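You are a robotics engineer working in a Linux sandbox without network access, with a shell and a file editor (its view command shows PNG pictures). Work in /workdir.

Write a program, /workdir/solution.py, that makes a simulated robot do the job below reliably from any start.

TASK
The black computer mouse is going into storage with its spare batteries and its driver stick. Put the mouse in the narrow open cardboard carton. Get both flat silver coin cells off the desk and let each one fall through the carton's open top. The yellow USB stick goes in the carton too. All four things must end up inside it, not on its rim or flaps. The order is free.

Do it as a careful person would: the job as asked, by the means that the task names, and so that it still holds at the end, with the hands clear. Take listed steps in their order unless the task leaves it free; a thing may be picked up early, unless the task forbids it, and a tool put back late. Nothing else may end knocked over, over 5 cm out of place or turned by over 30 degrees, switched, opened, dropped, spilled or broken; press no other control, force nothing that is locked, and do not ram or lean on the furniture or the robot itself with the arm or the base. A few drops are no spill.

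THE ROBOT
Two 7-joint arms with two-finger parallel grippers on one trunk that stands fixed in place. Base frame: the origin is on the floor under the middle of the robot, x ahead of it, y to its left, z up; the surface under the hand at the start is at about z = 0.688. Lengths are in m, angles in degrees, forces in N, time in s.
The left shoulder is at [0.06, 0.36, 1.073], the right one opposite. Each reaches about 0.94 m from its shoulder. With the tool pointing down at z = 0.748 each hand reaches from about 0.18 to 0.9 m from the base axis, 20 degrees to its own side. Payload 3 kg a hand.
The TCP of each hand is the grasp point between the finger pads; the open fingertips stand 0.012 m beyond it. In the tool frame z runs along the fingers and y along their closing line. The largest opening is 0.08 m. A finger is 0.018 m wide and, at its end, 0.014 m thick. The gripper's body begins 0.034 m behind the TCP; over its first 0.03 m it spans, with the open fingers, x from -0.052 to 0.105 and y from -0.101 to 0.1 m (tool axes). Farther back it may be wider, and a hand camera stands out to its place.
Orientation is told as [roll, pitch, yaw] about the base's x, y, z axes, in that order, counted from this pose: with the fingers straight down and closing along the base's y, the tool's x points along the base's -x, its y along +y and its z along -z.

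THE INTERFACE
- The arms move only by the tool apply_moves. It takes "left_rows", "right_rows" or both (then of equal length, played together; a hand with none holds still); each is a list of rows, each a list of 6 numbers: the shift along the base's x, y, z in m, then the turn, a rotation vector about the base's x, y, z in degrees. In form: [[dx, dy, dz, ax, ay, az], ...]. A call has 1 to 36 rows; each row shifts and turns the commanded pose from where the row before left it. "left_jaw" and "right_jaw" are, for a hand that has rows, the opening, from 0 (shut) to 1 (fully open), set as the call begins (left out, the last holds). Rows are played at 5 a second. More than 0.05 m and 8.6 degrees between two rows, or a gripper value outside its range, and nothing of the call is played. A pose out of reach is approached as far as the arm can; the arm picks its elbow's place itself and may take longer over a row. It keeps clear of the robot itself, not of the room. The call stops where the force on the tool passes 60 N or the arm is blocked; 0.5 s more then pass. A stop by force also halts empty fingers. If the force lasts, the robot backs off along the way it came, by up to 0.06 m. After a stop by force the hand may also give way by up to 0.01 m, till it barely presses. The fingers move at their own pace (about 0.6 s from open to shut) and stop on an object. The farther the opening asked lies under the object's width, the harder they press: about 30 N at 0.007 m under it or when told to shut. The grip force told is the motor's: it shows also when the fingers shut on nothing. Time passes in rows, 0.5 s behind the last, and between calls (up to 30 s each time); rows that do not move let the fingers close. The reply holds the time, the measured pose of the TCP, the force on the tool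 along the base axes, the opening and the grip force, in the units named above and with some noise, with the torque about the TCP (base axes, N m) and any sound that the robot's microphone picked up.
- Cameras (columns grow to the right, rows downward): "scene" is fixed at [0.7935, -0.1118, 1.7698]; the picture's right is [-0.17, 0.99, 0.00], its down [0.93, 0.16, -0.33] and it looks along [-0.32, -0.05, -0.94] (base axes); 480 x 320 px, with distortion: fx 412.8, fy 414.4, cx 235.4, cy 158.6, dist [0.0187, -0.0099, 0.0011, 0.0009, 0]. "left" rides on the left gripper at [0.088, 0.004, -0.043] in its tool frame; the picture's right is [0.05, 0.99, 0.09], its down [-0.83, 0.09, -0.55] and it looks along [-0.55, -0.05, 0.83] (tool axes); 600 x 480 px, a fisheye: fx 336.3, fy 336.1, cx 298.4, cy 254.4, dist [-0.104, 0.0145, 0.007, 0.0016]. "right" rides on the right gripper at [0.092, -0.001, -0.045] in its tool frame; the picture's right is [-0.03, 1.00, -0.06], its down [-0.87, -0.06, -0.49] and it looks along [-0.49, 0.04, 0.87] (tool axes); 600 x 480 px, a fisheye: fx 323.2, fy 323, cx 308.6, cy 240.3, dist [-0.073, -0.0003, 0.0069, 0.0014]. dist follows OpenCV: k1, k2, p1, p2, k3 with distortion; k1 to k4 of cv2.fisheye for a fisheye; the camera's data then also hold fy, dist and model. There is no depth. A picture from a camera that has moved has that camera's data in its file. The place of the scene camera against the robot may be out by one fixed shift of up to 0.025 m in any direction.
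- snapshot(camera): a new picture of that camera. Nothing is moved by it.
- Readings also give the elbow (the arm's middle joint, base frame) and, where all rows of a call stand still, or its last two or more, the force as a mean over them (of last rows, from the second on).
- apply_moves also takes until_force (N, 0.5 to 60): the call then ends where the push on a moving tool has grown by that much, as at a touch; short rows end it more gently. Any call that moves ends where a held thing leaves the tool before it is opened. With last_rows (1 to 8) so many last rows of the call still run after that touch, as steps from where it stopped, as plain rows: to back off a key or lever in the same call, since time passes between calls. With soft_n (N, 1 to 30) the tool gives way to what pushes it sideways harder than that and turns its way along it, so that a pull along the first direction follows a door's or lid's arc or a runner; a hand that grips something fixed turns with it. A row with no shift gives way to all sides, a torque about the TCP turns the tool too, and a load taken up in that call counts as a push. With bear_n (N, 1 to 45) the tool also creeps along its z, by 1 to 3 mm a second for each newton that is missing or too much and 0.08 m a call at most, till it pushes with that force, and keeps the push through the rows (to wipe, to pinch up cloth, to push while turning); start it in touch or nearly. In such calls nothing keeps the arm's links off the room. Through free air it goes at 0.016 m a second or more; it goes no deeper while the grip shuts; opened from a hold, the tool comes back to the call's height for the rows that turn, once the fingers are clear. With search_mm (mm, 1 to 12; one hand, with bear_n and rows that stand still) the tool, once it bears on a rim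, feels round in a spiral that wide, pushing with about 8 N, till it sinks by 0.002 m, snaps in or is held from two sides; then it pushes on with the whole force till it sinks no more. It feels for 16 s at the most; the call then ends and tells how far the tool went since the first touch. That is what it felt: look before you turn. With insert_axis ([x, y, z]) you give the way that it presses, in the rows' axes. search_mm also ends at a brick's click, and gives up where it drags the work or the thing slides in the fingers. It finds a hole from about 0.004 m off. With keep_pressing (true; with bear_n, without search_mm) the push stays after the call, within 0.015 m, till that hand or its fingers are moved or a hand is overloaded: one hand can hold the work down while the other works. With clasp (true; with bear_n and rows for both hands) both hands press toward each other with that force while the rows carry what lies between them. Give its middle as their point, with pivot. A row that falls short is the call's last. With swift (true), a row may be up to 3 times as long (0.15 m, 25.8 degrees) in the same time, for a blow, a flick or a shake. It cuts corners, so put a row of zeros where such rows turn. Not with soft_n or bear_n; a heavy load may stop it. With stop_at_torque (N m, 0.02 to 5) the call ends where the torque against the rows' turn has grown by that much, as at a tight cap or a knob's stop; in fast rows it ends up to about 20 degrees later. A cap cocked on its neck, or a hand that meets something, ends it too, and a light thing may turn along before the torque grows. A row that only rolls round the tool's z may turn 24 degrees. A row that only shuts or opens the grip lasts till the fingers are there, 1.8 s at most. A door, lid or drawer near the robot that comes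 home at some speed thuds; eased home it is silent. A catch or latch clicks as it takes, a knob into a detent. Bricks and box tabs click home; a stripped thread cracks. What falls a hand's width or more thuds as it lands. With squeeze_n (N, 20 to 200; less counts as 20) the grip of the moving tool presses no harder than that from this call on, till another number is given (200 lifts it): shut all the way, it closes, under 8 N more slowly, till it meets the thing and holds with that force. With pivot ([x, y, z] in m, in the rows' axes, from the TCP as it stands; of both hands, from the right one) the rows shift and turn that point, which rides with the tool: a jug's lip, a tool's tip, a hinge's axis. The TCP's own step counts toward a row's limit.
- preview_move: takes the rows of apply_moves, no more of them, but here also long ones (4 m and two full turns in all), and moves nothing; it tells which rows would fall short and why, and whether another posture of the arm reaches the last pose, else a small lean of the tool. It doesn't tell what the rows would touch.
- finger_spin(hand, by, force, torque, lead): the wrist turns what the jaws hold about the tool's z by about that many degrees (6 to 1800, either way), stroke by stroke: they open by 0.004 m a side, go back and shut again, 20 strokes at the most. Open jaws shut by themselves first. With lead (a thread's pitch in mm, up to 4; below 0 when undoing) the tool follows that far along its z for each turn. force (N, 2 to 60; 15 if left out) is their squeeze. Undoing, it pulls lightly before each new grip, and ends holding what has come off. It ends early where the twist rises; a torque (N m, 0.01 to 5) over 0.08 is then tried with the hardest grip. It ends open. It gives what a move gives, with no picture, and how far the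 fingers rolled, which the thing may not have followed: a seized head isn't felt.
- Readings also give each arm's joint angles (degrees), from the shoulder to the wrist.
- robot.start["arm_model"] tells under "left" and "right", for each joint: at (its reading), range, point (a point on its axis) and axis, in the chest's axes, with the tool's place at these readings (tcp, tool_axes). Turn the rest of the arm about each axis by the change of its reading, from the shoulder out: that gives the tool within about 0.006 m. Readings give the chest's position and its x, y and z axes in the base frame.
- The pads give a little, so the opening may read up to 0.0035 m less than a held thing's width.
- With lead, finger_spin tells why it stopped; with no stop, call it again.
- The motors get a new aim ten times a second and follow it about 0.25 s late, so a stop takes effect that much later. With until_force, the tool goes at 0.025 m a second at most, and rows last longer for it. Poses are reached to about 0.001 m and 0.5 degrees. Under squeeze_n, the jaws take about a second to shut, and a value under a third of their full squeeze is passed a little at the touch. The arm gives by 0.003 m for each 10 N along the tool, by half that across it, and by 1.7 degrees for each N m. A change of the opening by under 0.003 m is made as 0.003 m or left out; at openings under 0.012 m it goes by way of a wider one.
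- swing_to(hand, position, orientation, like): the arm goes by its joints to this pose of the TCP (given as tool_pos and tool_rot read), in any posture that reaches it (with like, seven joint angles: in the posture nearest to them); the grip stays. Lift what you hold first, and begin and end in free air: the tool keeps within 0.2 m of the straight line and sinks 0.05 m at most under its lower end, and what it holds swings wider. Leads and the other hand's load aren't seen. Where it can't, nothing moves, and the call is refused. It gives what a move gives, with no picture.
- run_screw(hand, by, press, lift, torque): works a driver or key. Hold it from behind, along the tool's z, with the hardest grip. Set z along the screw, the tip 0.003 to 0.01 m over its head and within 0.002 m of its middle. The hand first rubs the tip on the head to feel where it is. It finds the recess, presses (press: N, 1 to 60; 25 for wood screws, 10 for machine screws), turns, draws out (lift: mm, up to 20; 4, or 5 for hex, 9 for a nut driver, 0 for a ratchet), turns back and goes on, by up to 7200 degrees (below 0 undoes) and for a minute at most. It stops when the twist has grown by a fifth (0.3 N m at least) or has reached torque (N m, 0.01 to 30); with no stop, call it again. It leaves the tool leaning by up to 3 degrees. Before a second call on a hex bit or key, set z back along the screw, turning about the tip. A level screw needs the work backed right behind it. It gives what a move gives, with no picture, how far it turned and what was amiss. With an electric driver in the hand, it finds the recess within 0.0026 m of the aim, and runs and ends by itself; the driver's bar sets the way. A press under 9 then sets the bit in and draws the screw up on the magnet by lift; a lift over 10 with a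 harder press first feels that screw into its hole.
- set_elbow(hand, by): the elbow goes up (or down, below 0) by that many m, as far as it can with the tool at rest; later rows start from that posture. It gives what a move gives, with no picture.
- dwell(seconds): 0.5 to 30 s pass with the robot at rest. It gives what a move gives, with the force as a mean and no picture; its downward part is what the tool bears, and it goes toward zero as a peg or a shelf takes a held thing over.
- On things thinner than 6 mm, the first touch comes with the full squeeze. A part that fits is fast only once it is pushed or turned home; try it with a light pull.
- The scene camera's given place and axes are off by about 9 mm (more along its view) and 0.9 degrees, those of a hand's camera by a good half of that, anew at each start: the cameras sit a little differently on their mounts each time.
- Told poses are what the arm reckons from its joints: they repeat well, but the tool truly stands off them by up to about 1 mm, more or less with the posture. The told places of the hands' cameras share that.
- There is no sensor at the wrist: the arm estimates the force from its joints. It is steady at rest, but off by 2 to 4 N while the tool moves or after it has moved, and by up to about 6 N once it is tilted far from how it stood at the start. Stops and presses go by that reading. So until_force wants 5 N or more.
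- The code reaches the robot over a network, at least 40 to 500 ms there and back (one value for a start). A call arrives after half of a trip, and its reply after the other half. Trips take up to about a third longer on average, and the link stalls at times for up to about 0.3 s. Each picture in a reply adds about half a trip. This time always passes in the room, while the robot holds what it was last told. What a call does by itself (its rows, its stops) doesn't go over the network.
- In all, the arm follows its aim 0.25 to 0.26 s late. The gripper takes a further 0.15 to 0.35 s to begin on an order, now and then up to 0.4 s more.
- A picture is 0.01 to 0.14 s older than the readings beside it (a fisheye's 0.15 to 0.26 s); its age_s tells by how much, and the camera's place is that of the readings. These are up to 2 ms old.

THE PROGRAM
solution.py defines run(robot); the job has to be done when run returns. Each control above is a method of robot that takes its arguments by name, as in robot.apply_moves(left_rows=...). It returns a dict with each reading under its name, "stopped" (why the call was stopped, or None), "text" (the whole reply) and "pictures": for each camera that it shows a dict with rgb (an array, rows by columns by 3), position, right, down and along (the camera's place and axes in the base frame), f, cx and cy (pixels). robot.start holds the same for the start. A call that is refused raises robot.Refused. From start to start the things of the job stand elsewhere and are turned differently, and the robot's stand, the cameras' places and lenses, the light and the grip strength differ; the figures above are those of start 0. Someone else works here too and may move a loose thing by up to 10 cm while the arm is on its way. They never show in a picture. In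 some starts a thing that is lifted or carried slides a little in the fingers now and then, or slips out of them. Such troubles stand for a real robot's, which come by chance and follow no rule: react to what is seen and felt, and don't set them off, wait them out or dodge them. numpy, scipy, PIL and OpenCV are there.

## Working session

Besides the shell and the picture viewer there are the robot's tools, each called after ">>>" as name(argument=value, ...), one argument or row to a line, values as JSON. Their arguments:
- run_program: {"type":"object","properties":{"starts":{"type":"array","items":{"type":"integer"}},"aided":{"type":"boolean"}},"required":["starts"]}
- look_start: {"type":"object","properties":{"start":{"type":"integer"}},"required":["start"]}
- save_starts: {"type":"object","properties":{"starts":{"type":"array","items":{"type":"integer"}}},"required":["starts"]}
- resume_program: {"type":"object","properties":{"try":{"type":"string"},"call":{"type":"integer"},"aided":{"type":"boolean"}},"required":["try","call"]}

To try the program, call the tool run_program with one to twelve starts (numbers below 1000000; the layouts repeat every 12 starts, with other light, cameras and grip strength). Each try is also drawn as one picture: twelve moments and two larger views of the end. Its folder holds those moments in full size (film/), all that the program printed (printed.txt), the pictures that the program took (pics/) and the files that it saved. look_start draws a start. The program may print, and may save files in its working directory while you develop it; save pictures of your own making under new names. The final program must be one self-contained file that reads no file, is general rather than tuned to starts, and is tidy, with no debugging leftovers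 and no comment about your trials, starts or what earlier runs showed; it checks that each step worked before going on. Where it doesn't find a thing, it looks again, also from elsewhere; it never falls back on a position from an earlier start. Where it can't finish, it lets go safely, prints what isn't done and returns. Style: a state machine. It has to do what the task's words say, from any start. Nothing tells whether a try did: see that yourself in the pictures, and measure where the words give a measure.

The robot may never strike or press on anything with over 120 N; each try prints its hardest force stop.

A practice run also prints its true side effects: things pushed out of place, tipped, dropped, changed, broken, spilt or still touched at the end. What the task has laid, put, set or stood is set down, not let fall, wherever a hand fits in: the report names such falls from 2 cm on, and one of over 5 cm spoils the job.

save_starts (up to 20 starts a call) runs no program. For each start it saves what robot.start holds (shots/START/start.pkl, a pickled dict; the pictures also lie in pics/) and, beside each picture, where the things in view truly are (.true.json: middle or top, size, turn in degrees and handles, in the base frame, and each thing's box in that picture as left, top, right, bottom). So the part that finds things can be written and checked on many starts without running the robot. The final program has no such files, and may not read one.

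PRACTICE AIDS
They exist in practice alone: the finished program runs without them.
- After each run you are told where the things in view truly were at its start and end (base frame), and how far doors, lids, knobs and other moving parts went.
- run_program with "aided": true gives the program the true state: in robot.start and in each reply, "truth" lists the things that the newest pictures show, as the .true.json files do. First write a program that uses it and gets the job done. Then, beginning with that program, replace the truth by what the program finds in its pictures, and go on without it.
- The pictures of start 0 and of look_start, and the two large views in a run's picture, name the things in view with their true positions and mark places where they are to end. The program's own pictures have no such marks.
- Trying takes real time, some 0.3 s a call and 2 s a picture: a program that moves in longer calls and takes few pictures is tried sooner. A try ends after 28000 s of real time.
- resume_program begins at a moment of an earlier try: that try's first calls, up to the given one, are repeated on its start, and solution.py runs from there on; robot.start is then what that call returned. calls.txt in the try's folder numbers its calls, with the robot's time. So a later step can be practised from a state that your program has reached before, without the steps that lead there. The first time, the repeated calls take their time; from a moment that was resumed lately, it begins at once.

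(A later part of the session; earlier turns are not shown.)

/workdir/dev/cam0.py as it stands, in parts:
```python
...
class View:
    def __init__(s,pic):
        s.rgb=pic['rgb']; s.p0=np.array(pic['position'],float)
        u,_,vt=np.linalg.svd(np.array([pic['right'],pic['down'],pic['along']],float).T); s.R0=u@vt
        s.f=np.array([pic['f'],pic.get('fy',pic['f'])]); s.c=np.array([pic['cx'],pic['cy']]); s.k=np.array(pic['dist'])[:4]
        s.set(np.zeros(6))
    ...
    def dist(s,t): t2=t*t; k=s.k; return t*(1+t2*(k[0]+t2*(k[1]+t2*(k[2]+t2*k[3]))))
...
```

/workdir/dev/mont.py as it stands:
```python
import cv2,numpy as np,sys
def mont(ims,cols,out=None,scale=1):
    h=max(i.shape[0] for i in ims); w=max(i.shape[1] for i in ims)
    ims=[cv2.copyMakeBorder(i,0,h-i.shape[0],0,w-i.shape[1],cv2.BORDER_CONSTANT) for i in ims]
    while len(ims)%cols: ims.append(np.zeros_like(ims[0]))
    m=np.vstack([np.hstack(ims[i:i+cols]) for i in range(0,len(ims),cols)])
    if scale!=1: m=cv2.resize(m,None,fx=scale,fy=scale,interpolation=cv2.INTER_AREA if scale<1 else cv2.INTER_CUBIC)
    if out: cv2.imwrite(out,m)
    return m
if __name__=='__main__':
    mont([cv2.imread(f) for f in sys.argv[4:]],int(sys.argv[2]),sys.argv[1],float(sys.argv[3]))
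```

```bash
cd /workdir; mkdir -p dev/src
cat > dev/build.sh <<'E'
cd /workdir/dev; cat src/*.py > sol.py
E
cat > dev/src/00_head.py <<'E'
"""Packs the mouse, both coin cells and the USB stick into the open carton."""
import itertools

import cv2
import numpy as np
from scipy import ndimage, sparse
from scipy.optimize import least_squares, minimize
from scipy.sparse.csgraph import connected_components
from scipy.spatial import ConvexHull, cKDTree
from scipy.spatial.transform import Rotation

HANDS = ("left", "right")
X, Y, Z = np.eye(3)
TOOL_DOWN = np.diag([-1.0, 1.0, -1.0])


# ---------------------------------------------------------------- geometry

def unit(v):
    v = np.asarray(v, float)
    return v / (np.linalg.norm(v, axis=-1, keepdims=True) + 1e-12)


def turn(axis, degrees):
    return Rotation.from_rotvec(unit(axis) * degrees, degrees=True).as_matrix()


def heading(v):
    return float(np.degrees(np.arctan2(v[1], v[0])))


def level(degrees):
    """The level unit vector with this heading."""
    return np.array([np.cos(np.radians(degrees)), np.sin(np.radians(degrees)), 0.0])


def wrap(degrees, period=360.0):
    return (degrees + period / 2) % period - period / 2


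def gap(a, b):
    """Distance between two places, seen from above."""
    return float(np.hypot(a[0] - b[0], a[1] - b[1]))


class Pose:
    """A rigid frame: the columns of R are its axes, p is its origin."""

    def __init__(self, p=(0, 0, 0), R=None):
        self.p = np.array(p, float)
        self.R = np.eye(3) if R is None else np.array(R, float)

    def __matmul__(self, other):
        return Pose(self.p + self.R @ other.p, self.R @ other.R)

    def inverse(self):
        return Pose(-self.p @ self.R, self.R.T)

    def out(self, points):
        return np.asarray(points, float) @ self.R.T + self.p

    def into(self, points):
        return (np.asarray(points, float) - self.p) @ self.R

    def shifted(self, d):
        return Pose(self.p + d, self.R)

    def at_height(self, z):
        return Pose([self.p[0], self.p[1], z], self.R)

    def nudged(self, step):
        """Moved by a shift and a rotation vector (radians), both in its own axes."""
        return self @ Pose(step[:3], Rotation.from_rotvec(step[3:6]).as_matrix())

    def step_to(self, other):
        """Shift and rotation vector (degrees) in base axes that lead to the other pose."""
        return np.r_[other.p - self.p, Rotation.from_matrix(other.R @ self.R.T).as_rotvec(degrees=True)]

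    def stepped(self, step):
        return Pose(self.p + step[:3], Rotation.from_rotvec(step[3:], degrees=True).as_matrix() @ self.R)


E
cat > dev/src/10_camera.py <<'E'
# ---------------------------------------------------------------- cameras

def bilinear(image, uv):
    """Values of an image at pixel places of any shape (..., 2); zero outside."""
    flat = np.asarray(uv, np.float32).reshape(-1, 2)
    rows = max(1, -(-len(flat) // 1024))
    grid = np.zeros((rows * 1024, 2), np.float32)
    grid[:len(flat)] = flat
    values = cv2.remap(image, grid.reshape(rows, 1024, 2), None, cv2.INTER_LINEAR)
    return values.reshape((-1,) + image.shape[2:])[:len(flat)].reshape(np.shape(uv)[:-1] + image.shape[2:])


def plane_grid(centre, half, cell, z):
    """Points of a level square patch; rows run along x and columns along y."""
    steps = np.arange(-round(half / cell), round(half / cell) + 1) * cell
    x, y = np.meshgrid(centre[0] + steps, centre[1] + steps, indexing="ij")
    return np.stack([x, y, np.full_like(x, z)], -1)


class View:
    """One fisheye picture from a hand camera, with its told and its corrected pose."""

    def __init__(self, hand, picture, tool, opening):
        self.hand, self.tool, self.opening = hand, tool, opening
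        self.rgb = np.ascontiguousarray(picture["rgb"], np.uint8)
        u, _, vt = np.linalg.svd(np.array([picture["right"], picture["down"], picture["along"]], float).T)
        self.told = self.pose = Pose(picture["position"], u @ vt)
        self.focal = np.array([picture["f"], picture.get("fy", picture["f"])], float)
        self.centre = np.array([picture["cx"], picture["cy"]], float)
        self.dist = np.r_[np.array(picture.get("dist", []), float), np.zeros(5)]
        self.fisheye = picture.get("model") == "fisheye"
        self.lit = self._image_circle()
        self.features = None
        self.set_pose(self.told)

    def _image_circle(self):
        rows, cols = np.indices(self.rgb.shape[:2])
        radius = np.hypot(cols - self.centre[0], rows - self.centre[1]).astype(int)
        bright = cv2.blur(self.rgb, (3, 3)).max(axis=2) > 25
        share = np.bincount(radius.ravel(), bright.ravel()) / np.maximum(np.bincount(radius.ravel()), 1)
        return radius < np.max(np.flatnonzero(share > 0.05), initial=250) - 5

    def set_pose(self, pose):
        """Takes a corrected pose and masks out the camera's own hand."""
        self.pose = pose
        own = np.zeros(self.rgb.shape[:2], np.uint8)
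        for low, high in hand_boxes(self.opening)[:VISIBLE_BOXES]:
            for face in box_faces(low - 0.002, high + 0.002):
                cv2.fillPoly(own, [np.round(self.project(self.tool.out(face))).astype(np.int32)], 1)
        self.valid = (self.lit & (own == 0)).astype(np.float32)
        self.valid[[0, 1, -2, -1], :] = self.valid[:, [0, 1, -2, -1]] = 0

    def _radius(self, angle):
        if self.fisheye:
            return angle * np.polyval(np.r_[self.dist[3::-1], 1], np.minimum(angle, 1.35) ** 2)
        tangent = np.tan(np.minimum(angle, 1.4))
        return tangent * np.polyval(np.r_[self.dist[[4, 1, 0]], 1], np.minimum(tangent, 1.3) ** 2)

    def project(self, points):
        q = self.pose.into(points)
        off_axis = np.hypot(q[..., 0], q[..., 1]) + 1e-12
        scale = self._radius(np.arctan2(off_axis, q[..., 2])) / off_axis
        return q[..., :2] * scale[..., None] * self.focal + self.centre

    def local_rays(self, uv):
        m = (np.asarray(uv, float) - self.centre) / self.focal
        radius = np.linalg.norm(m, axis=-1, keepdims=True) + 1e-12
        table = np.linspace(0, 1.4, 700)
        angle = np.interp(radius, self._radius(table), table)
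        return np.concatenate([m * np.sin(angle) / radius, np.cos(angle)], -1)

    def sees(self, points):
        return bilinear(self.valid, self.project(points)) > 0.99

    def colours(self, points):
        """The colours at these places and whether the picture shows them."""
        uv = self.project(points)
        return bilinear(self.rgb, uv), bilinear(self.valid, uv) > 0.99

    def find_features(self, z):
        """Upright SIFT features of the picture as it would look from straight above."""
        drop = self.pose.p[2] - z
        cell = drop / 330
        grid = plane_grid(self.pose.p + 0.6 * drop * self.pose.R[:, 2], 1.2 * drop, cell, z)
        rgb, seen = self.colours(grid)
        grey = (255 * (cv2.cvtColor(rgb, cv2.COLOR_RGB2GRAY) / 255) ** 0.7).astype(np.uint8)
        sift = cv2.SIFT_create(2000, contrastThreshold=0.015)
        found = sift.detect(grey, cv2.erode(seen.astype(np.uint8), np.ones((15, 15), np.uint8)))
        upright = [cv2.KeyPoint(x, y, size, 0, 0, octave) for (x, y), size, octave
                   in sorted({(k.pt, k.size, k.octave) for k in found if k.size < 14})]
        if len(upright) < 10:
            return
        upright, descriptors = sift.compute(grey, upright)
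        places = grid[0, 0] + cell * np.array([[k.pt[1] - 0.25, k.pt[0] - 0.25, 0] for k in upright])
        self.features = (unit(self.pose.into(places)), descriptors)


class Survey:
    """Matches features between views to find the cameras' mounting errors and a point cloud."""

    MOUNT_SIGMA = np.array([0.005] * 3 + [0.009] * 3)
    VIEW_SIGMA = np.array([0.0003] * 3 + [0.0005] * 3)

    def __init__(self):
        self.views, self.matches = [], []
        self.mount = {hand: np.zeros(6) for hand in HANDS}
        self.cloud = np.zeros((0, 3))

    def correct(self, view):
        view.set_pose(view.told.nudged(self.mount[view.hand]))
        return view

    def add(self, view, z):
        view.find_features(z)
        if view.features is None:
            return
        for i, other in enumerate(self.views):
            pairs = self._match(other, view)
            if len(pairs) >= 8:
                self.matches.append((i, len(self.views), pairs))
        self.views.append(view)

    @staticmethod
    def _match(a, b):
        base = b.pose.p - a.pose.p
        if np.linalg.norm(base) < 0.02:
            return []
        da, db = (np.sqrt(v.features[1] / (v.features[1].sum(1, keepdims=True) + 1)) for v in (a, b))
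        distance = np.sqrt(np.maximum(2 - 2 * da @ db.T, 0))
        i, j = np.arange(len(da)), distance.argmin(1)
        good = (distance[i, j] < 0.8 * np.partition(distance, 1, axis=1)[:, 1]) & (distance.argmin(0)[j] == i)
        ray_a, ray_b = a.features[0] @ a.pose.R.T, b.features[0][j] @ b.pose.R.T
        good &= np.abs((unit(np.cross(base, ray_a)) * ray_b).sum(1)) < 0.09
        return np.c_[i, j][good]

    def _tracks(self):
        """For each observation of a matched feature: its track, its view and its ray."""
        first = np.cumsum([0] + [len(v.features[0]) for v in self.views])
        links = np.vstack([pairs + [first[i], first[j]] for i, j, pairs in self.matches])
        graph = sparse.coo_matrix((np.ones(len(links)), links.T), shape=(first[-1],) * 2)
        track = connected_components(graph, directed=False)[1]
        view = np.repeat(np.arange(len(self.views)), np.diff(first))
        size = np.bincount(track)
        distinct = np.bincount(np.unique(np.c_[track, view], axis=0)[:, 0])
        keep = ((size > 1) & (size == distinct))[track]
        rays = np.vstack([v.features[0] for v in self.views])
        return np.unique(track[keep], return_inverse=True)[1], view[keep], rays[keep]

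    def adjust(self):
        """Robust bundle adjustment of both mounts and of a small error for each view."""
        if not self.matches:
            return
        track, view, local = self._tracks()
        count, n = len(self.views), len(track)
        owner = np.eye(2)[[HANDS.index(v.hand) for v in self.views]]
        spread = np.kron(np.c_[owner, np.eye(count)], np.eye(6))
        prior = 1 / np.r_[np.tile(self.MOUNT_SIGMA, 2), np.tile(self.VIEW_SIGMA, count)] ** 2
        state = np.r_[self.mount["left"], self.mount["right"], np.zeros(6 * count)]
        gather = sparse.csr_matrix((np.ones(n), (track, np.arange(n))))
        weight = np.ones(n)
        for tolerance in (12, 8, 5, 3, 2, 1.2, 0.8, 0.8, 0.8):
            poses = [v.told.nudged(e) for v, e in zip(self.views, (spread @ state).reshape(-1, 6))]
            R, p = np.array([q.R for q in poses])[view], np.array([q.p for q in poses])[view]
            ray = np.einsum("nij,nj->ni", R, local)
            across = np.eye(3) - ray[:, :, None] * ray[:, None, :]
            for _ in range(2):
                block = across * weight[:, None, None]
                inverse = np.linalg.inv((gather @ block.reshape(n, 9)).reshape(-1, 3, 3) + 1e-9 * np.eye(3))
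                points = np.einsum("nij,nj->ni", inverse, gather @ np.einsum("nij,nj->ni", block, p))
                depth = ((points[track] - p) * ray).sum(1)
                miss = np.einsum("nij,nj->ni", across, points[track] - p)
                pixels_per_m = 330 / np.clip(depth, 0.08, 3)
                error = np.where((depth > 0.08) & (depth < 3), np.linalg.norm(miss, axis=1) * pixels_per_m, 100)
                used, weight = weight, pixels_per_m ** 2 / (1 + (error / tolerance) ** 2) ** 2
            root = np.sqrt(used)[:, None, None]
            spin = np.cross(ray[:, :, None], R, axis=1) * depth[:, None, None]
            by_view = sparse.bsr_matrix((np.concatenate([-across @ R, spin], 2) * root, view, np.arange(n + 1)),
                                        shape=(3 * n, 6 * count))
            by_point = sparse.bsr_matrix((across * root, track, np.arange(n + 1)))
            mixed = by_point.T @ by_view
            inverse = sparse.bsr_matrix((inverse, np.arange(len(points)), np.arange(len(points) + 1)))
            reduced = (by_view.T @ by_view).toarray() - (mixed.T @ inverse @ mixed).toarray()
            slope = spread.T @ (by_view.T @ (miss * root[:, 0]).ravel()) + prior * state
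            state -= np.linalg.solve(spread.T @ reduced @ spread + np.diag(prior), slope)
        self.mount = {"left": state[:6], "right": state[6:12]}
        for v, e in zip(self.views, (spread @ state).reshape(-1, 6)):
            v.set_pose(v.told.nudged(e))
        seen = gather @ np.ones(n)
        parallax = 1 - np.linalg.norm(gather @ ray, axis=1) / seen
        self.cloud = points[(seen >= 3) & (gather @ (error > 1.0) == 0) & (parallax > 0.004)]


E
cat > dev/src/05_body.py <<'E'
# ---------------------------------------------------------------- the robot's shape

MAX_OPENING = 0.08
TIP = 0.0124            # fingertips beyond the TCP
PAD_HALF = 0.009        # half the width of a finger
VISIBLE_BOXES = 7       # fingers and palm: the boxes that the hand's own camera can see


def hand_boxes(opening):
    """The hand as boxes (low corner, high corner) in the tool frame."""
    inner = opening / 2
    boxes = []
    for half_x, y0, y1, z0, z1 in ((PAD_HALF, 0.0, 0.015, -0.007, TIP), (0.0105, 0.002, 0.021, -0.016, -0.007),
                                   (0.0105, 0.006, 0.0265, -0.036, -0.016)):
        boxes.append(([-half_x, inner + y0, z0], [half_x, inner + y1, z1]))
        boxes.append(([-half_x, -inner - y1, z0], [half_x, -inner - y0, z1]))
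    boxes += [([-0.023, -0.102, -0.06], [0.023, 0.102, -0.034]),       # palm
              ([-0.032, -0.104, -0.126], [0.032, 0.104, -0.06]),       # back of the hand
              ([0.07, -0.022, -0.08], [0.122, 0.022, -0.032]),         # camera
              ([0.03, -0.014, -0.1], [0.1, 0.014, -0.05]),             # its bracket
              ([-0.03, -0.09, -0.155], [0.07, 0.09, -0.115])]          # grip on the flange
    return np.array(boxes)


def box_corners(low, high):
    return np.array(list(itertools.product(*zip(low, high))))


def box_faces(low, high):
    """The outlines of a box's six faces, finely enough divided for a fisheye."""
    corners = box_corners(low, high)
    t = np.linspace(0, 1, 12, endpoint=False)[None, :, None]
    for face in ((0, 1, 3, 2), (4, 5, 7, 6), (0, 1, 5, 4), (2, 3, 7, 6), (0, 2, 6, 4), (1, 3, 7, 5)):
        a = corners[list(face)]
        yield (a[:, None] * (1 - t) + np.roll(a, -1, 0)[:, None] * t).reshape(-1, 3)


E
cat > dev/data.py <<'E'
import pickle,sys,time,glob,os
sys.path.insert(0,'/workdir/dev')
from sol import *
from mont import mont
np.set_printoptions(precision=4,suppress=True,linewidth=200)
def toolpose(r,h): return Pose(r[h+'_tool_pos'],Rotation.from_euler('xyz',r[h+'_tool_rot'],degrees=True).as_matrix()@TOOL_DOWN)
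def load(s):
    sh=pickle.load(open(f'/workdir/runs/004_start{s}/shots.pkl','rb'))
    return [View(h,p,toolpose(r,h),r[h+'_width']) for h,p,r,t in sh],{t['name']:t for x in sh for t in x[3]}
def cached(s):
    return pickle.load(open(f'/workdir/dev/cache/{s}.pkl','rb'))
E
sh dev/build.sh; mkdir -p dev/cache; cat > dev/t_cal.py <<'E'
from data import *
for s in range(12):
    V,T=load(s); S=Survey(); t=time.time()
    for v in V[:8]: S.add(v,v.pose.p[2]-0.5)
    t1=time.time(); S.adjust(); t2=time.time()
    m0={h:S.mount[h].copy() for h in HANDS}; z0=T['mouse']['foot_top_z'][0]
    h,e=np.histogram(S.cloud[:,2]-z0,np.arange(-0.011,0.04,0.002))
    print(s,len(S.cloud),'%.1f %.1f'%(t1-t,t2-t1),h)
    for v in V[8:]: S.add(S.correct(v),z0)
    S.adjust()
    k=np.array([1e3]*3+[57.3]*3)
    for h in HANDS: print('   ',np.round(S.mount[h]*k,2),np.round((S.mount[h]-m0[h])*k,2))
    pickle.dump((S,V,T),open(f'/workdir/dev/cache/{s}.pkl','wb'))
E
cd dev; python3 t_cal.py
```

```text
0 443 1.7 0.1 [ 0  0  0  7 20 70 34 18 11  9  3  3  0  6  1  6 11  9 12 29 77 59  8  3  5]
    [ 8.79 -1.11  0.03  0.05 -0.26 -0.16] [-0.26 -0.08  0.03  0.    0.    0.01]
    [-0.69 -1.1   1.15 -0.15  0.52 -0.35] [-0.03 -0.46 -0.62 -0.03 -0.01  0.01]
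1 476 1.6 0.1 [  0   0   2   3  25  65  41  14  14   8   6   2   2   5   3   6   5   5   3  17  41 111  36   2   0]
    [-1.02 -0.7   4.44  0.34 -0.13 -0.38] [ 0.29  0.15  0.73  0.01 -0.02  0.01]
    [ 1.49  5.05  4.62 -0.02  0.04  0.2 ] [-0.1  -0.43 -0.24 -0.03  0.   -0.02]
2 462 1.6 0.1 [ 1  1  1  4 28 66 19 10  8  6  2  1  3  3  0  2  3  1  6  4 11 40 96 23  7]
    [ -0.13   0.19 -10.01   0.33  -0.39  -0.07] [ 0.01 -0.18 -0.29 -0.02 -0.01 -0.01]
    [-1.92 -0.97  3.8   0.62  0.2   0.13] [-0.05 -0.36 -0.46 -0.03 -0.02 -0.01]
3 430 1.6 0.1 [ 0  0  2  4  6 41 73 23 10  9  1  4  4  4  1  3  3  8  7  3 13 19 58 79 21]
    [ 0.34 -5.29 -1.5   0.18  0.14  0.15] [ 0.37 -0.05 -0.29 -0.01 -0.03  0.07]
    [-2.53 -1.91 -2.15 -0.07 -0.72 -0.18] [-0.09 -0.16 -1.28  0.01 -0.01  0.01]
4 394 1.7 0.1 [ 0  0  1  3  5 32 54 17 10  4  3  2  1  2  2  3  3  4  7  4 10 11 58 70 37]
    [-0.28 -1.23  0.39 -0.39  0.08  0.12] [-0.16 -0.3  -0.01 -0.01  0.01  0.03]
    [ 1.04  1.92 -7.42 -0.42  0.48  0.13] [ 0.06 -0.15 -0.72  0.    0.01  0.03]
5 373 1.6 0.1 [ 0  2  1  5  9 38 38  6  7  6  3  1  4  2  3  3  2  3 12 11 45 86 25  7  3]
    [ 1.85 -2.41 -5.69 -0.    0.45  0.43] [-0.18 -0.37 -1.13 -0.04  0.01 -0.03]
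    [-1.4   5.84 -2.12  0.06 -0.45  0.19] [-0.22 -0.51 -1.53 -0.03 -0.02 -0.01]
6 472 1.6 0.1 [  3   2   4  11  30  59  38  10  11   5   4   0   3   4   2   4   5   6   8   5  14  31 110  55  15]
    [ 3.16 -5.45 -0.73 -0.01  0.39  0.26] [ 0.12 -0.32 -0.12 -0.02 -0.02  0.02]
    [ 0.72 -4.37  1.9  -0.57  0.46 -0.26] [-0.23 -0.52 -0.7  -0.05  0.01 -0.01]
7 415 1.6 0.1 [ 1  0  0  6 15 67 28 11  6  3  1  2  3  7  3  4  3  5  6  8 18 55 74 29  3]
    [ 1.16  5.56  1.49  0.06  0.24 -0.06] [-0.36 -0.27 -0.44 -0.01  0.03 -0.03]
    [-2.54 -2.32  4.67  0.17  0.21 -0.35] [ 0.27  0.07 -0.08  0.   -0.01 -0.04]
8 469 1.7 0.1 [ 2  1  4  9 47 65 21 11  9  3  2  2  1  2  1  3  7  2  5 17 31 99 59  8  1]
    [ 4.9  -1.31  5.63 -0.53 -0.08  0.11] [-0.37 -0.07 -0.02 -0.02  0.03 -0.  ]
    [-0.97 -3.55  0.93  0.01  0.02 -0.01] [-0.17  0.11 -0.11  0.01  0.03 -0.01]
9 518 1.4 0.1 [  0   0   2   1  18  85  44  18   4   3   3   1   3   2   2   8   4   7   9  22 138  69  12   2   1]
    [ 2.38  5.05 -1.33 -0.14  0.18 -0.03] [ 0.2  -0.51 -0.37 -0.05 -0.02  0.08]
    [-7.01  3.62 -1.01  0.39 -0.09 -0.04] [-0.13 -0.22 -0.51 -0.04  0.    0.08]
10 399 1.5 0.1 [ 2  1  0  1 11 61 48 13  6  5  1  3  1  6  5  2  9  3  3 17 52 81 24  5  1]
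    [ 2.87 -0.07  3.58  0.24  0.03 -0.05] [ 0.12  0.2  -0.15  0.03  0.    0.02]
    [-0.76  1.86  1.21  0.47 -0.2  -0.12] [ 0.21 -0.1  -0.59  0.02 -0.02  0.02]
11 434 1.6 0.1 [ 0  2  2  7 17 63 24 16 15  6  5  3  3  3  7  3  7  5  9  6 28 74 47  9  7]
    [ 4.66 -2.32 -6.52  0.02  0.01 -0.3 ] [-0.34 -0.48 -0.68 -0.02  0.01 -0.02]
    [-2.57  1.96  0.57  0.28  0.63  0.26] [ 0.14 -0.09 -0.76 -0.01 -0.03 -0.03]
```

```bash
cd /workdir; cat > dev/src/20_carton.py <<'E'
# ---------------------------------------------------------------- fitting shapes to edges

def desk_height(cloud):
    """The lowest well-filled level of the point cloud above the floor."""
    z = np.sort(cloud[cloud[:, 2] > 0.4, 2])
    if len(z) < 30:
        return None
    count = np.searchsorted(z, z + 0.003) - np.searchsorted(z, z - 0.003)
    height = z[np.argmax(count >= 0.3 * count.max())]
    for _ in range(8):
        height = z[np.abs(z - height) < 0.0025].mean()
    return float(height)


def find_edges(view, pieces, reach):
    """Looks across short 3-D line pieces (n, 2, 3) for an edge within so many pixels.

    Gives the edge's pixel place, its normal, its offset and a strength from 0 to 1."""
    t = np.linspace(0.08, 0.92, 9)[None, :, None]
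    uv = view.project(pieces[:, :1] * (1 - t) + pieces[:, 1:] * t)
    normal = unit(uv[:, -1] - uv[:, 0])[:, ::-1] * [1, -1]
    offsets = np.arange(-reach - 2, reach + 2.1, 0.5)
    probe = uv[:, :, None] + offsets[:, None] * normal[:, None, None]
    profile = np.sqrt(bilinear(view.rgb, probe).mean(1) + 10)
    slope = np.linalg.norm(profile[:, 3:] - profile[:, :-3], axis=2)
    before, here, after = slope[:, :-2], slope[:, 1:-1], slope[:, 2:]
    at = offsets[1:-4] + 0.75
    strength = here ** 2 / (here ** 2 + 0.3 ** 2) * ((here >= before) & (here > after))
    best = (strength * here ** 0.3 * np.exp(-0.5 * (at / (0.7 * reach)) ** 2)).argmax(1)
    before, here, after, strength = (a[np.arange(len(best)), best] for a in (before, here, after, strength))
    offset = at[best] + np.clip(0.25 * (after - before) / (2 * here - before - after + 1e-9), -0.5, 0.5)
    seen = bilinear(view.valid, uv).min(1) > 0.99
    return uv[:, 4] + offset[:, None] * normal, normal, offset, strength * seen


def fit_shape(shape, views, sigma, reaches):
    """Moves a shape till its outlines lie on edges in all views.

    sigma tells how far its place, its turn (radians) and its scale may be off."""
    sigma = np.asarray(sigma, float)

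    def moved(x):
        return type(shape)(shape.pose.nudged(x * sigma), shape.scale + x[6] * sigma[6])

    x = np.zeros(7)
    for reach in reaches:
        now, targets = moved(x), []
        for view in views:
            pieces = now.outline(view)
            if len(pieces):
                uv, normal, _, strength = find_edges(view, now.place(pieces), reach)
                targets.append((view, pieces.mean(1), uv, normal, strength))

        def residuals(y):
            trial, parts = moved(y), [y]
            for view, middles, uv, normal, strength in targets:
                miss = ((view.project(trial.place(middles)) - uv) * normal).sum(1)
                parts.append(strength * miss / np.sqrt(1 + (miss / (0.4 * reach)) ** 2))
            return np.concatenate(parts)

        x = least_squares(residuals, x, method="lm", max_nfev=60).x
    return moved(x)


def edge_support(shape, views, pixels=1.2):
    """The share of a shape's visible outline that lies on edges."""
    total, count = 0.0, 0
    for view in views:
        pieces = shape.place(shape.outline(view))
        pieces = pieces[view.sees(pieces).all(1)]
        if len(pieces):
            _, _, offset, strength = find_edges(view, pieces, 3)
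            slack = pixels + 0.25 / np.linalg.norm(pieces[:, 0] - view.pose.p, axis=1)
            total += (strength * (np.abs(offset) < slack)).sum()
            count += len(pieces)
    return total / max(count, 12)


class Shape:
    """A rigid thing of known proportions, at a pose and a scale."""

    def __init__(self, pose, scale):
        self.pose, self.scale = pose, scale

    def place(self, points):
        return self.pose.out(np.asarray(points, float) * self.scale)

    def own(self, points):
        return self.pose.into(points) / self.scale


# ---------------------------------------------------------------- the carton

class Carton(Shape):
    """An open box: x runs along it, the lid stands up at +y, a small flap leans in at each end."""

    HALF_LENGTH, HALF_WIDTH, RIM = 0.069, 0.0343, 0.113
    FLAP = (0.048, 0.028, 0.1375)       # top corner of an end flap
    LID = (0.069, 0.0432, 0.178)        # top corner of the lid
    TUCK = (0.051, 0.033, 0.192)        # top corner of the lid's tongue

    @classmethod
    def sheets(cls):
        """The card as parallelograms, each a corner and two sides."""
        a, b, h = cls.HALF_LENGTH, cls.HALF_WIDTH, cls.RIM
        (fx, fy, fz), (_, ly, lz), (tx, ty, tz) = cls.FLAP, cls.LID, cls.TUCK
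        sheets = [[(-a, b, h), (2 * a, 0, 0), (0, ly - b, lz - h)],
                  [(-tx, ly, lz), (2 * tx, 0, 0), (0, ty - ly, tz - lz)]]
        for side in (-1, 1):
            sheets += [[(-a, side * b, 0), (2 * a, 0, 0), (0, 0, h)],
                       [(side * a, -b, 0), (0, 2 * b, 0), (0, 0, h)],
                       [(side * a, -fy, h), (0, 2 * fy, 0), (side * (fx - a), 0, fz - h)]]
        return np.array(sheets, float)

    @classmethod
    def edges(cls):
        """The free edges and folds of the card, cut into short pieces."""
        lines = {}
        for number, (o, u, v) in enumerate(cls.sheets()):
            sides = [(o + v, o + u + v), (o, o + v), (o + u, o + u + v)] + ([(o, o + u)] if number != 1 else [])
            lines.update({tuple(np.round(p + q, 4)): (p, q) for p, q in sides})
        pieces = []
        for p, q in lines.values():
            stops = np.linspace(p, q, 1 + max(1, round(np.linalg.norm(q - p) / 0.024)))
            pieces += zip(stops[:-1], stops[1:])
        return np.array(pieces)

    @classmethod
    def hides_own(cls, eye, points):
        """Whether card lies between the eye and each point, all in the carton's own frame."""
        o, u, v = cls.sheets().transpose(1, 0, 2)
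        to_sheet = np.linalg.inv(np.stack([u, v, unit(np.cross(u, v))], 2))
        near = np.einsum("sij,nsj->nsi", to_sheet, points[:, None] - o)
        far = np.einsum("sij,sj->si", to_sheet, eye - o)
        crosses = (near[..., 2] * far[:, 2] < 0) & (np.abs(near[..., 2]) > 0.001)
        share = near[..., 2:] / np.where(crosses, near[..., 2] - far[:, 2], 1)[..., None]
        at = (near + share * (far - near))[..., :2]
        return (crosses & (np.abs(at - 0.5) < 0.51).all(2)).any(1)

    def hides(self, eye, points):
        return self.hides_own(self.own(eye), self.own(points).reshape(-1, 3))

    def outline(self, view):
        return CARTON_EDGES[~self.hides_own(self.own(view.pose.p), CARTON_EDGES.mean(1))]

    def surface(self, spacing):
        points = []
        for o, u, v in self.sheets():
            i, j = (np.linspace(0, 1, 2 + int(np.linalg.norm(side) / spacing)) for side in (u, v))
            points.append((o + i[:, None, None] * u + j[:, None] * v).reshape(-1, 3))
        return self.place(np.vstack(points))

    def covers(self, points, margin=0.0):
        """Whether points lie over the carton's footprint."""
        half = np.array([self.HALF_LENGTH, self.HALF_WIDTH]) * self.scale + margin
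        return (np.abs(self.pose.into(points)[..., :2]) < half).all(-1)

    @property
    def mouth(self):
        return self.place([0, 0, self.FLAP[2]])

    @property
    def top(self):
        return self.pose.p[2] + self.TUCK[2] * self.scale + 0.003


CARTON_EDGES = Carton.edges()


def straight_edge_maps(view, z, directions):
    """The view from straight above: for each direction, where a long light edge runs that way."""
    drop = view.pose.p[2] - z
    cell = drop / 260
    grid = plane_grid(view.pose.p + 0.5 * drop * view.pose.R[:, 2], 1.7 * drop, cell, z)
    rgb, seen = view.colours(grid)
    seen = cv2.erode(seen.astype(np.uint8), np.ones((7, 7), np.uint8))
    image = cv2.GaussianBlur(np.sqrt(rgb.mean(2, dtype=np.float32) + 10), (0, 0), 0.8)
    along_x, along_y = np.gradient(image)
    size = np.hypot(along_x, along_y) + np.float32(0.06)
    bright = np.percentile(image[seen > 0], 85) if seen.any() else 1.0
    light = np.clip((cv2.medianBlur(image, 5) / np.float32(bright) - 0.45) / 0.2, 0, 1)
    weight = seen * cv2.dilate(light, np.ones((5, 5), np.uint8)) / size
    along_x, along_y = along_x * weight, along_y * weight
    maps = {}
    for direction in directions:
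        c, s, _ = map(float, level(direction))
        kernel = np.zeros((29, 29), np.float32)
        for step in np.linspace(-14, 14, 113):
            kernel[round(14 + step * c), round(14 + step * s)] += 1 / 113
        line = cv2.filter2D(along_y * c - along_x * s, -1, kernel) ** 2
        maps[direction] = cv2.GaussianBlur(cv2.dilate(line, np.ones((5, 5), np.uint8)), (0, 0), 1.2)[::2, ::2].copy()
    dark = cv2.blur((1 - light) * seen, (7, 7))[::2, ::2].copy()
    return maps, dark, grid[0, 0, :2], 2 * cell


def carton_guesses(views, z, centre, half, scales):
    """The best places and headings for the carton's level edges, by search on a grid."""
    cell = 0.005
    grid = plane_grid(centre, half, cell, z)
    (fx, _, fz), (_, ly, lz), (_, ty, tz) = Carton.FLAP, Carton.LID, Carton.TUCK
    a, b, h = Carton.HALF_LENGTH, Carton.HALF_WIDTH, Carton.RIM
    probes = []                         # (point, direction of the edge there or None for light card, weight)
    for side in (-1, 1):
        probes += [((side * a / 2, -b, h), 0, 1), ((side * a / 2, ly, lz), 0, 1), ((side * a / 3, ty, tz), 0, 1),
                   ((0, side * b, 0), 0, 1), ((side * fx, 0, fz), 90, 1), ((side * a, 0, h), 90, 1),
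                   ((side * a, 0, 0), 90, 0.5), ((side * a * 0.7, (b + ly) / 2, (h + lz) / 2), None, -1)]
    headings = range(0, 360, 5)
    score = np.zeros((len(scales), len(headings)) + grid.shape[:2], np.float32)
    for view in views:
        maps, dark, origin, map_cell = straight_edge_maps(view, z + h, range(0, 180, 5))
        eye = view.pose.p
        for (i, scale), (j, yaw) in itertools.product(enumerate(scales), enumerate(headings)):
            R = turn(Z, yaw) * scale
            for point, direction, weight in probes:
                first = grid[0, 0] + R @ point
                if eye[2] - first[2] < 0.03:
                    continue
                zoom = (eye[2] - z - h) / (eye[2] - first[2])
                row, col = (eye[:2] + zoom * (first - eye)[:2] - origin) / map_cell
                k = zoom * cell / map_cell
                source = dark if direction is None else maps[(yaw + direction) % 180]
                score[i, j] += weight * cv2.warpAffine(source, np.array([[k, 0, col], [0, k, row]]), grid.shape[:2],
                                                       flags=cv2.INTER_LINEAR | cv2.WARP_INVERSE_MAP)
    guesses = []
    for _ in range(8):
        i, j, row, col = np.unravel_index(score.argmax(), score.shape)
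        guesses.append(Carton(Pose(grid[row, col], turn(Z, headings[j])), scales[i]))
        score[:, np.arange(j - 2, j + 3) % len(headings), max(row - 3, 0):row + 4, max(col - 3, 0):col + 4] = -99
    return guesses


def refine_carton(carton, views, reaches=(6, 4, 3, 2), scale_sigma=0.02):
    return fit_shape(carton, views, [0.01, 0.01, 0.0006, 0.006, 0.006, 0.1, scale_sigma], reaches)


def find_carton(views, z, centre, half, scales=(0.97, 1.03, 1.09, 1.15, 1.21)):
    fits = [refine_carton(guess, views) for guess in carton_guesses(views, z, centre, half, scales)]
    supports = [edge_support(fit, views) for fit in fits]
    return fits[int(np.argmax(supports))], max(supports)


E
sh dev/build.sh; cat >> dev/data.py <<'E'
def carton_err(c,T):
    t=T['open game pad carton']; ctr=c.place([0,0.0047,0.0965])
    return np.round((ctr-t['centre'])*1e3,1),round(wrap(heading(c.pose.R[:,0])-t['yaw']),1),round(c.scale-t['size'][2]/.193,3),round(np.degrees(np.arccos(c.pose.R[2,2])),1),t['tilt']
def draw(v,shape,k=2,pad=20,size=None):
    im=cv2.resize(v.rgb[:,:,::-1],None,fx=k,fy=k,interpolation=cv2.INTER_CUBIC)
    uv=(v.project(shape.place(shape.outline(v)))+.5)*k-.5
    for a,b in uv: cv2.line(im,tuple(np.round((a*.7+b*.3)*8).astype(int)),tuple(np.round((a*.3+b*.7)*8).astype(int)),(0,255,0),1,cv2.LINE_AA,3)
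    lo=np.clip(uv.reshape(-1,2).min(0)-pad,0,[im.shape[1]-20,im.shape[0]-20]).astype(int); hi=np.maximum((uv.reshape(-1,2).max(0)+pad).astype(int),lo+20)
    im=im[lo[1]:hi[1],lo[0]:hi[0]]
    if size: f=size/max(im.shape[:2]); im=cv2.resize(im,None,fx=f,fy=f,interpolation=cv2.INTER_AREA)
    return im
E
cat > dev/t_car.py <<'E'
from data import *
ims=[]; out={}
for s in range(12):
    S,V,T=cached(s); z=desk_height(S.cloud); t=time.time()
    W=V[:8]
    G=carton_guesses(W,z,V[0].tool.p+[0.15,-0.05,0],0.45,(0.97, 1.03, 1.09, 1.15, 1.21)); t1=time.time()
    F=[refine_carton(g,W) for g in G]; sup=[edge_support(f,W) for f in F]; c=F[np.argmax(sup)]
    print(s,'%.4f %.1f %.1f'%(z-T['mouse']['foot_top_z'][0],t1-t,time.time()-t1),' '.join('%.2f%s'%(u,'*' if np.abs(carton_err(f,T)[0]).max()<4 and abs(carton_err(f,T)[1])<3 else ' ') for u,f in zip(sup,F)),*carton_err(c,T))
    c=refine_carton(c,V,(4,3,2)); print('       ',*carton_err(c,T),np.round([edge_support(c,[v]) for v in V[8::2]],2)); out[s]=c
    ims.append(draw(V[8],c,size=330))
mont(ims,4,'a.png'); pickle.dump(out,open('cache/cartons.pkl','wb'))
E
cd dev; python3 t_car.py
```

```text
0 -0.0003 11.9 1.5 0.85* 0.66  0.57  0.63  0.56  0.51  0.57  0.55  [0.2 0.2 1.9] 0.1 0.012 0.4 0
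        [0.2 0.1 1.7] 0.2 0.009 0.5 0 [0.87 0.84 0.87]
1 -0.0009 11.9 1.8 0.91* 0.63  0.69  0.59  0.64  0.62  0.60  0.62  [-0.3  0.6  0.2] -0.3 0.013 0.3 0
        [-0.2  0.7 -0.1] -0.3 0.012 0.3 0 [0.84 0.85 0.87]
2 -0.0004 12.4 2.1 0.48  0.48  0.45  0.48  0.47  0.55  0.47  0.50  [-294.2  -66.2  -17.4] -31.2 -0.175 0.1 0
        [-293.9  -68.1  -16.9] -30.6 -0.168 0.1 0 [0.51 0.5  0.53]
3 0.0003 12.6 2.0 0.51  0.54  0.54  0.53  0.52  0.53  0.54  0.54  [-349.3 -258.2  -14.3] -172.1 -0.165 0.9 2
        [-349.3 -259.1  -13.3] -172.2 -0.154 1.2 2 [0. 0. 0.]
4 0.0000 13.9 2.5 0.81* 0.45  0.50  0.45  0.46  0.56  0.49  0.44  [-1.2 -0.3  2.2] 0.2 0.014 1.5 2
        [-1.3 -0.2  1.6] 0.2 0.014 2.0 2 [0.78 0.82 0.76]
5 -0.0003 14.6 2.2 0.80* 0.62  0.55  0.37  0.67  0.58  0.62  0.41  [-0.5 -0.2  1.4] 0.5 0.009 0.5 0
        [-0.2 -0.1  1.4] 0.3 0.009 0.6 0 [0.74 0.67 0.73]
6 -0.0003 14.3 2.0 0.86* 0.53  0.57  0.55  0.56  0.63  0.48  0.55  [ 0.1 -0.4  0.5] 0.2 0.006 1.1 1
        [-0.4 -0.  -0.1] 0.2 0.011 1.9 1 [0.79 0.87 0.81]
7 -0.0003 14.7 3.0 0.45  0.46  0.49  0.46  0.45  0.46  0.47  0.47  [-424.5  -52.7  -14.9] -76.4 -0.172 0.2 1
        [-423.4  -51.4  -14.9] -76.3 -0.171 0.1 1 [0.46 0.38 0.  ]
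8 -0.0007 14.6 2.1 0.86* 0.58  0.59  0.62  0.55  0.43  0.56  0.59  [0.9 0.  0.6] 0.4 0.015 0.2 0
        [ 0.9  0.5 -0. ] 0.4 0.014 0.4 0 [0.82 0.78 0.79]
9 0.0008 13.1 2.2 0.80* 0.53  0.51  0.43  0.53  0.52  0.80* 0.65  [-0.4 -1.4  1.3] 0.3 -0.005 0.9 1
        [-1.1 -0.8  1.1] -0.3 0.006 1.4 1 [0.78 0.86 0.85]
10 -0.0004 13.9 2.3 0.83* 0.50  0.52  0.58  0.49  0.49  0.50  0.48  [-0.3  0.5  1.3] -0.5 0.005 0.7 0
        [-0.2  0.6  1.1] -0.2 0.005 0.7 0 [0.8  0.91 0.77]
11 -0.0004 12.9 1.9 0.87* 0.50  0.45  0.43  0.51  0.53  0.51  0.50  [-1.3  1.3  1.5] 0.1 0.011 0.6 1
        [-0.8  1.2  0.6] 0.0 0.01 1.6 1 [0.86 0.85 0.92]
```

View /workdir/dev/a.png

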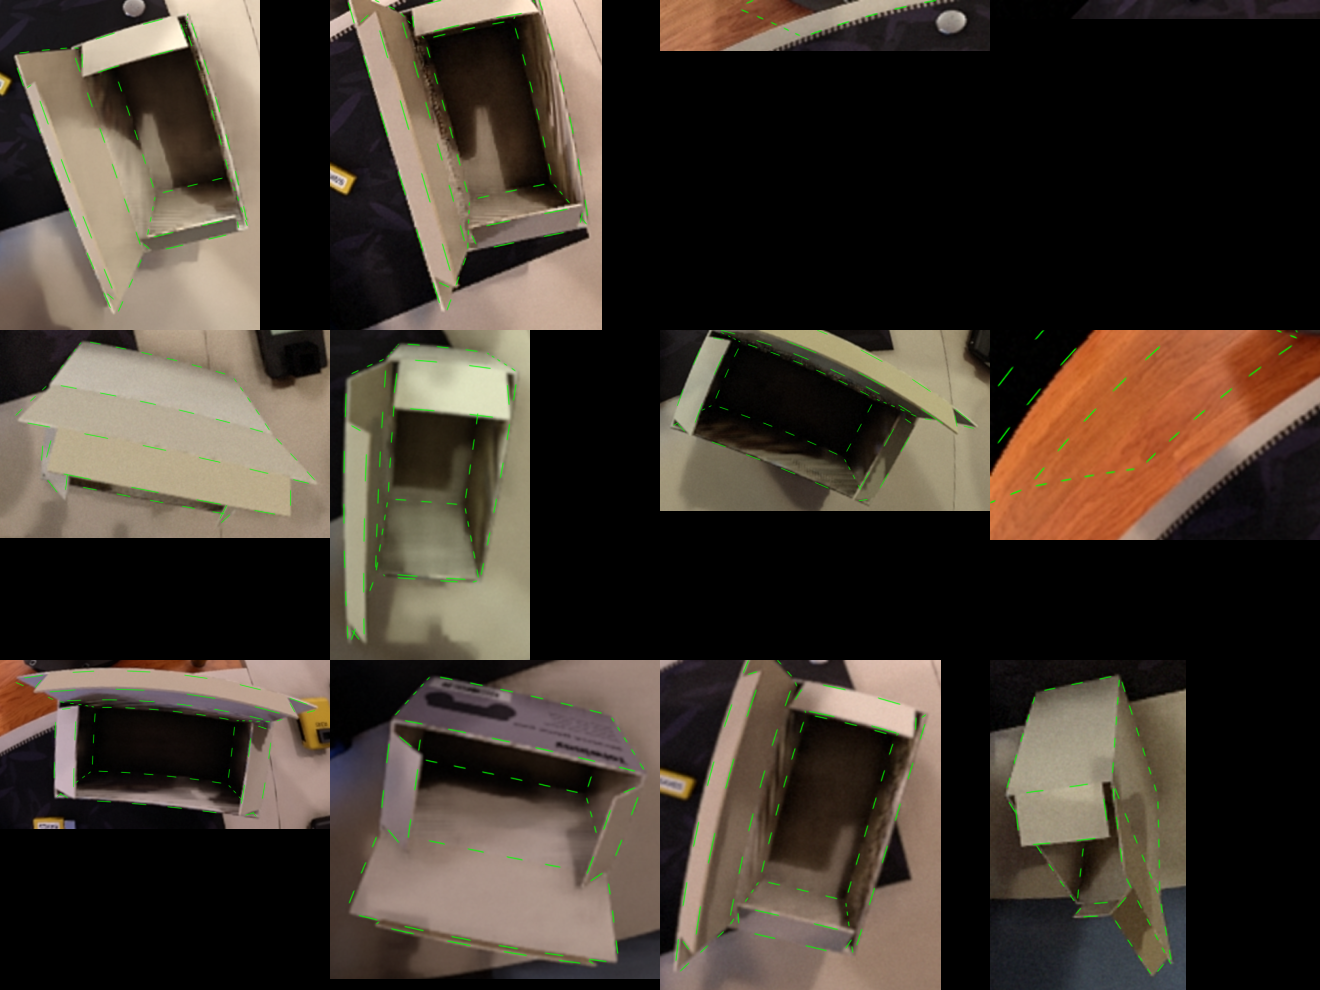

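```bash
cd /workdir; python3 - <<'E'
f='dev/src/20_carton.py'; s=open(f).read()
s=s.replace("""((side * a, 0, 0), 90, 0.5), ((side * a * 0.7, (b + ly) / 2, (h + lz) / 2), None, -1)]
""","""((side * a, 0, 0), 90, 0.5), ((side * a * 0.7, (b + ly) / 2, (h + lz) / 2), None, -1)]
        probes += [((side * a * 1.6, y, height), 0, -0.7) for y, height in ((-b, h), (ly, lz), (ty, tz))]
""")
s=s.replace("""    for _ in range(8):
        i, j, row""","""    for _ in range(14):
        i, j, row""")
s=s.replace("max(row - 3, 0):row + 4, max(col - 3, 0):col + 4]","max(row - 4, 0):row + 5, max(col - 4, 0):col + 5]")
open(f,'w').write(s)
E
sh dev/build.sh; cd dev; sed -i 's/W=V\[:8\]/W=V[:8:2]/; /c=refine_carton(c,V/s/print(.*); out/out/' t_car.py; python3 t_car.py
```

```text
0 -0.0003 7.5 2.1 0.82* 0.50  0.68  0.56  0.44  0.69  0.57  0.43  0.25  0.43  0.61  0.44  0.56  0.45  [ 0.5 -0.1  1.3] 0.0 0.013 0.5 0
1 -0.0009 7.9 2.1 0.90* 0.65  0.77  0.63  0.58  0.52  0.52  0.52  0.40  0.50  0.49  0.67  0.45  0.57  [-0.2  0.6  0.3] -0.3 0.01 0.4 0
2 -0.0004 8.1 1.8 0.90* 0.71  0.46  0.52  0.45  0.51  0.50  0.47  0.41  0.45  0.47  0.39  0.52  0.49  [-0.1  0.1  0.7] -0.2 0.012 0.4 0
3 0.0003 7.9 2.2 0.42  0.37  0.43  0.39  0.35  0.44  0.42  0.42  0.46  0.42  0.41  0.47  0.39  0.44  [-276.1  275.5  -13.3] 92.3 -0.157 0.1 2
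4 0.0000 7.4 2.0 0.73* 0.40  0.43  0.48  0.39  0.43  0.41  0.51  0.37  0.54  0.36  0.59  0.45  0.59  [-1.  -0.2  2.8] -0.1 0.017 0.7 2
5 -0.0003 7.2 2.1 0.79* 0.54  0.58  0.80* 0.65  0.61  0.60  0.60  0.53  0.41  0.56  0.61  0.64  0.35  [-0.3 -0.3  0.9] 0.5 0.008 0.5 0
6 -0.0003 7.3 1.9 0.67  0.40  0.40  0.68  0.60  0.43  0.38  0.36  0.36  0.47  0.48  0.63  0.34  0.47  [-117.3 -323.9  -18.2] -142.5 -0.196 0.1 1
7 -0.0003 7.0 2.1 0.31  0.32  0.43  0.42  0.43  0.43  0.37  0.34  0.86* 0.39  0.35  0.26  0.27  0.41  [-1.1  0.4  3.6] -0.5 0.021 0.3 1
8 -0.0007 7.0 1.9 0.85* 0.46  0.39  0.42  0.62  0.42  0.43  0.42  0.61  0.47  0.36  0.46  0.58  0.66  [0.4 0.1 1.1] 0.3 0.014 0.4 0
9 0.0008 7.0 1.6 0.75* 0.43  0.41  0.41  0.45  0.38  0.38  0.39  0.62  0.55  0.42  0.35  0.32  0.40  [-3.2 -0.7  2.3] -0.3 0.002 0.3 1
10 -0.0004 6.9 1.8 0.78* 0.48  0.41  0.57  0.40  0.42  0.42  0.47  0.68  0.38  0.67  0.65  0.64  0.52  [-0.4  0.4  1.3] -0.6 0.007 0.8 0
11 -0.0004 7.4 1.9 0.85* 0.43  0.50  0.71  0.41  0.42  0.36  0.42  0.47  0.34  0.30  0.43  0.46  0.60  [-1.1  1.6  2.7] -0.0 0.019 0.3 1
```

```bash
cd /workdir/dev; cat > t.py <<'E'
from data import *
ims=[]
for s in (3,6,7):
    S,V,T=cached(s); t=T['open game pad carton']; z=desk_height(S.cloud)
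    for v in V[:8:2]:
        u=v.project(t['centre']).astype(int); im=cv2.copyMakeBorder(v.rgb[:,:,::-1],90,90,90,90,0)
        ims.append(cv2.resize(im[u[1]:u[1]+180,u[0]:u[0]+180],None,fx=1.7,fy=1.7))
mont(ims,4,'a.png')
E
python3 t.py
```

```text
(no output)
```

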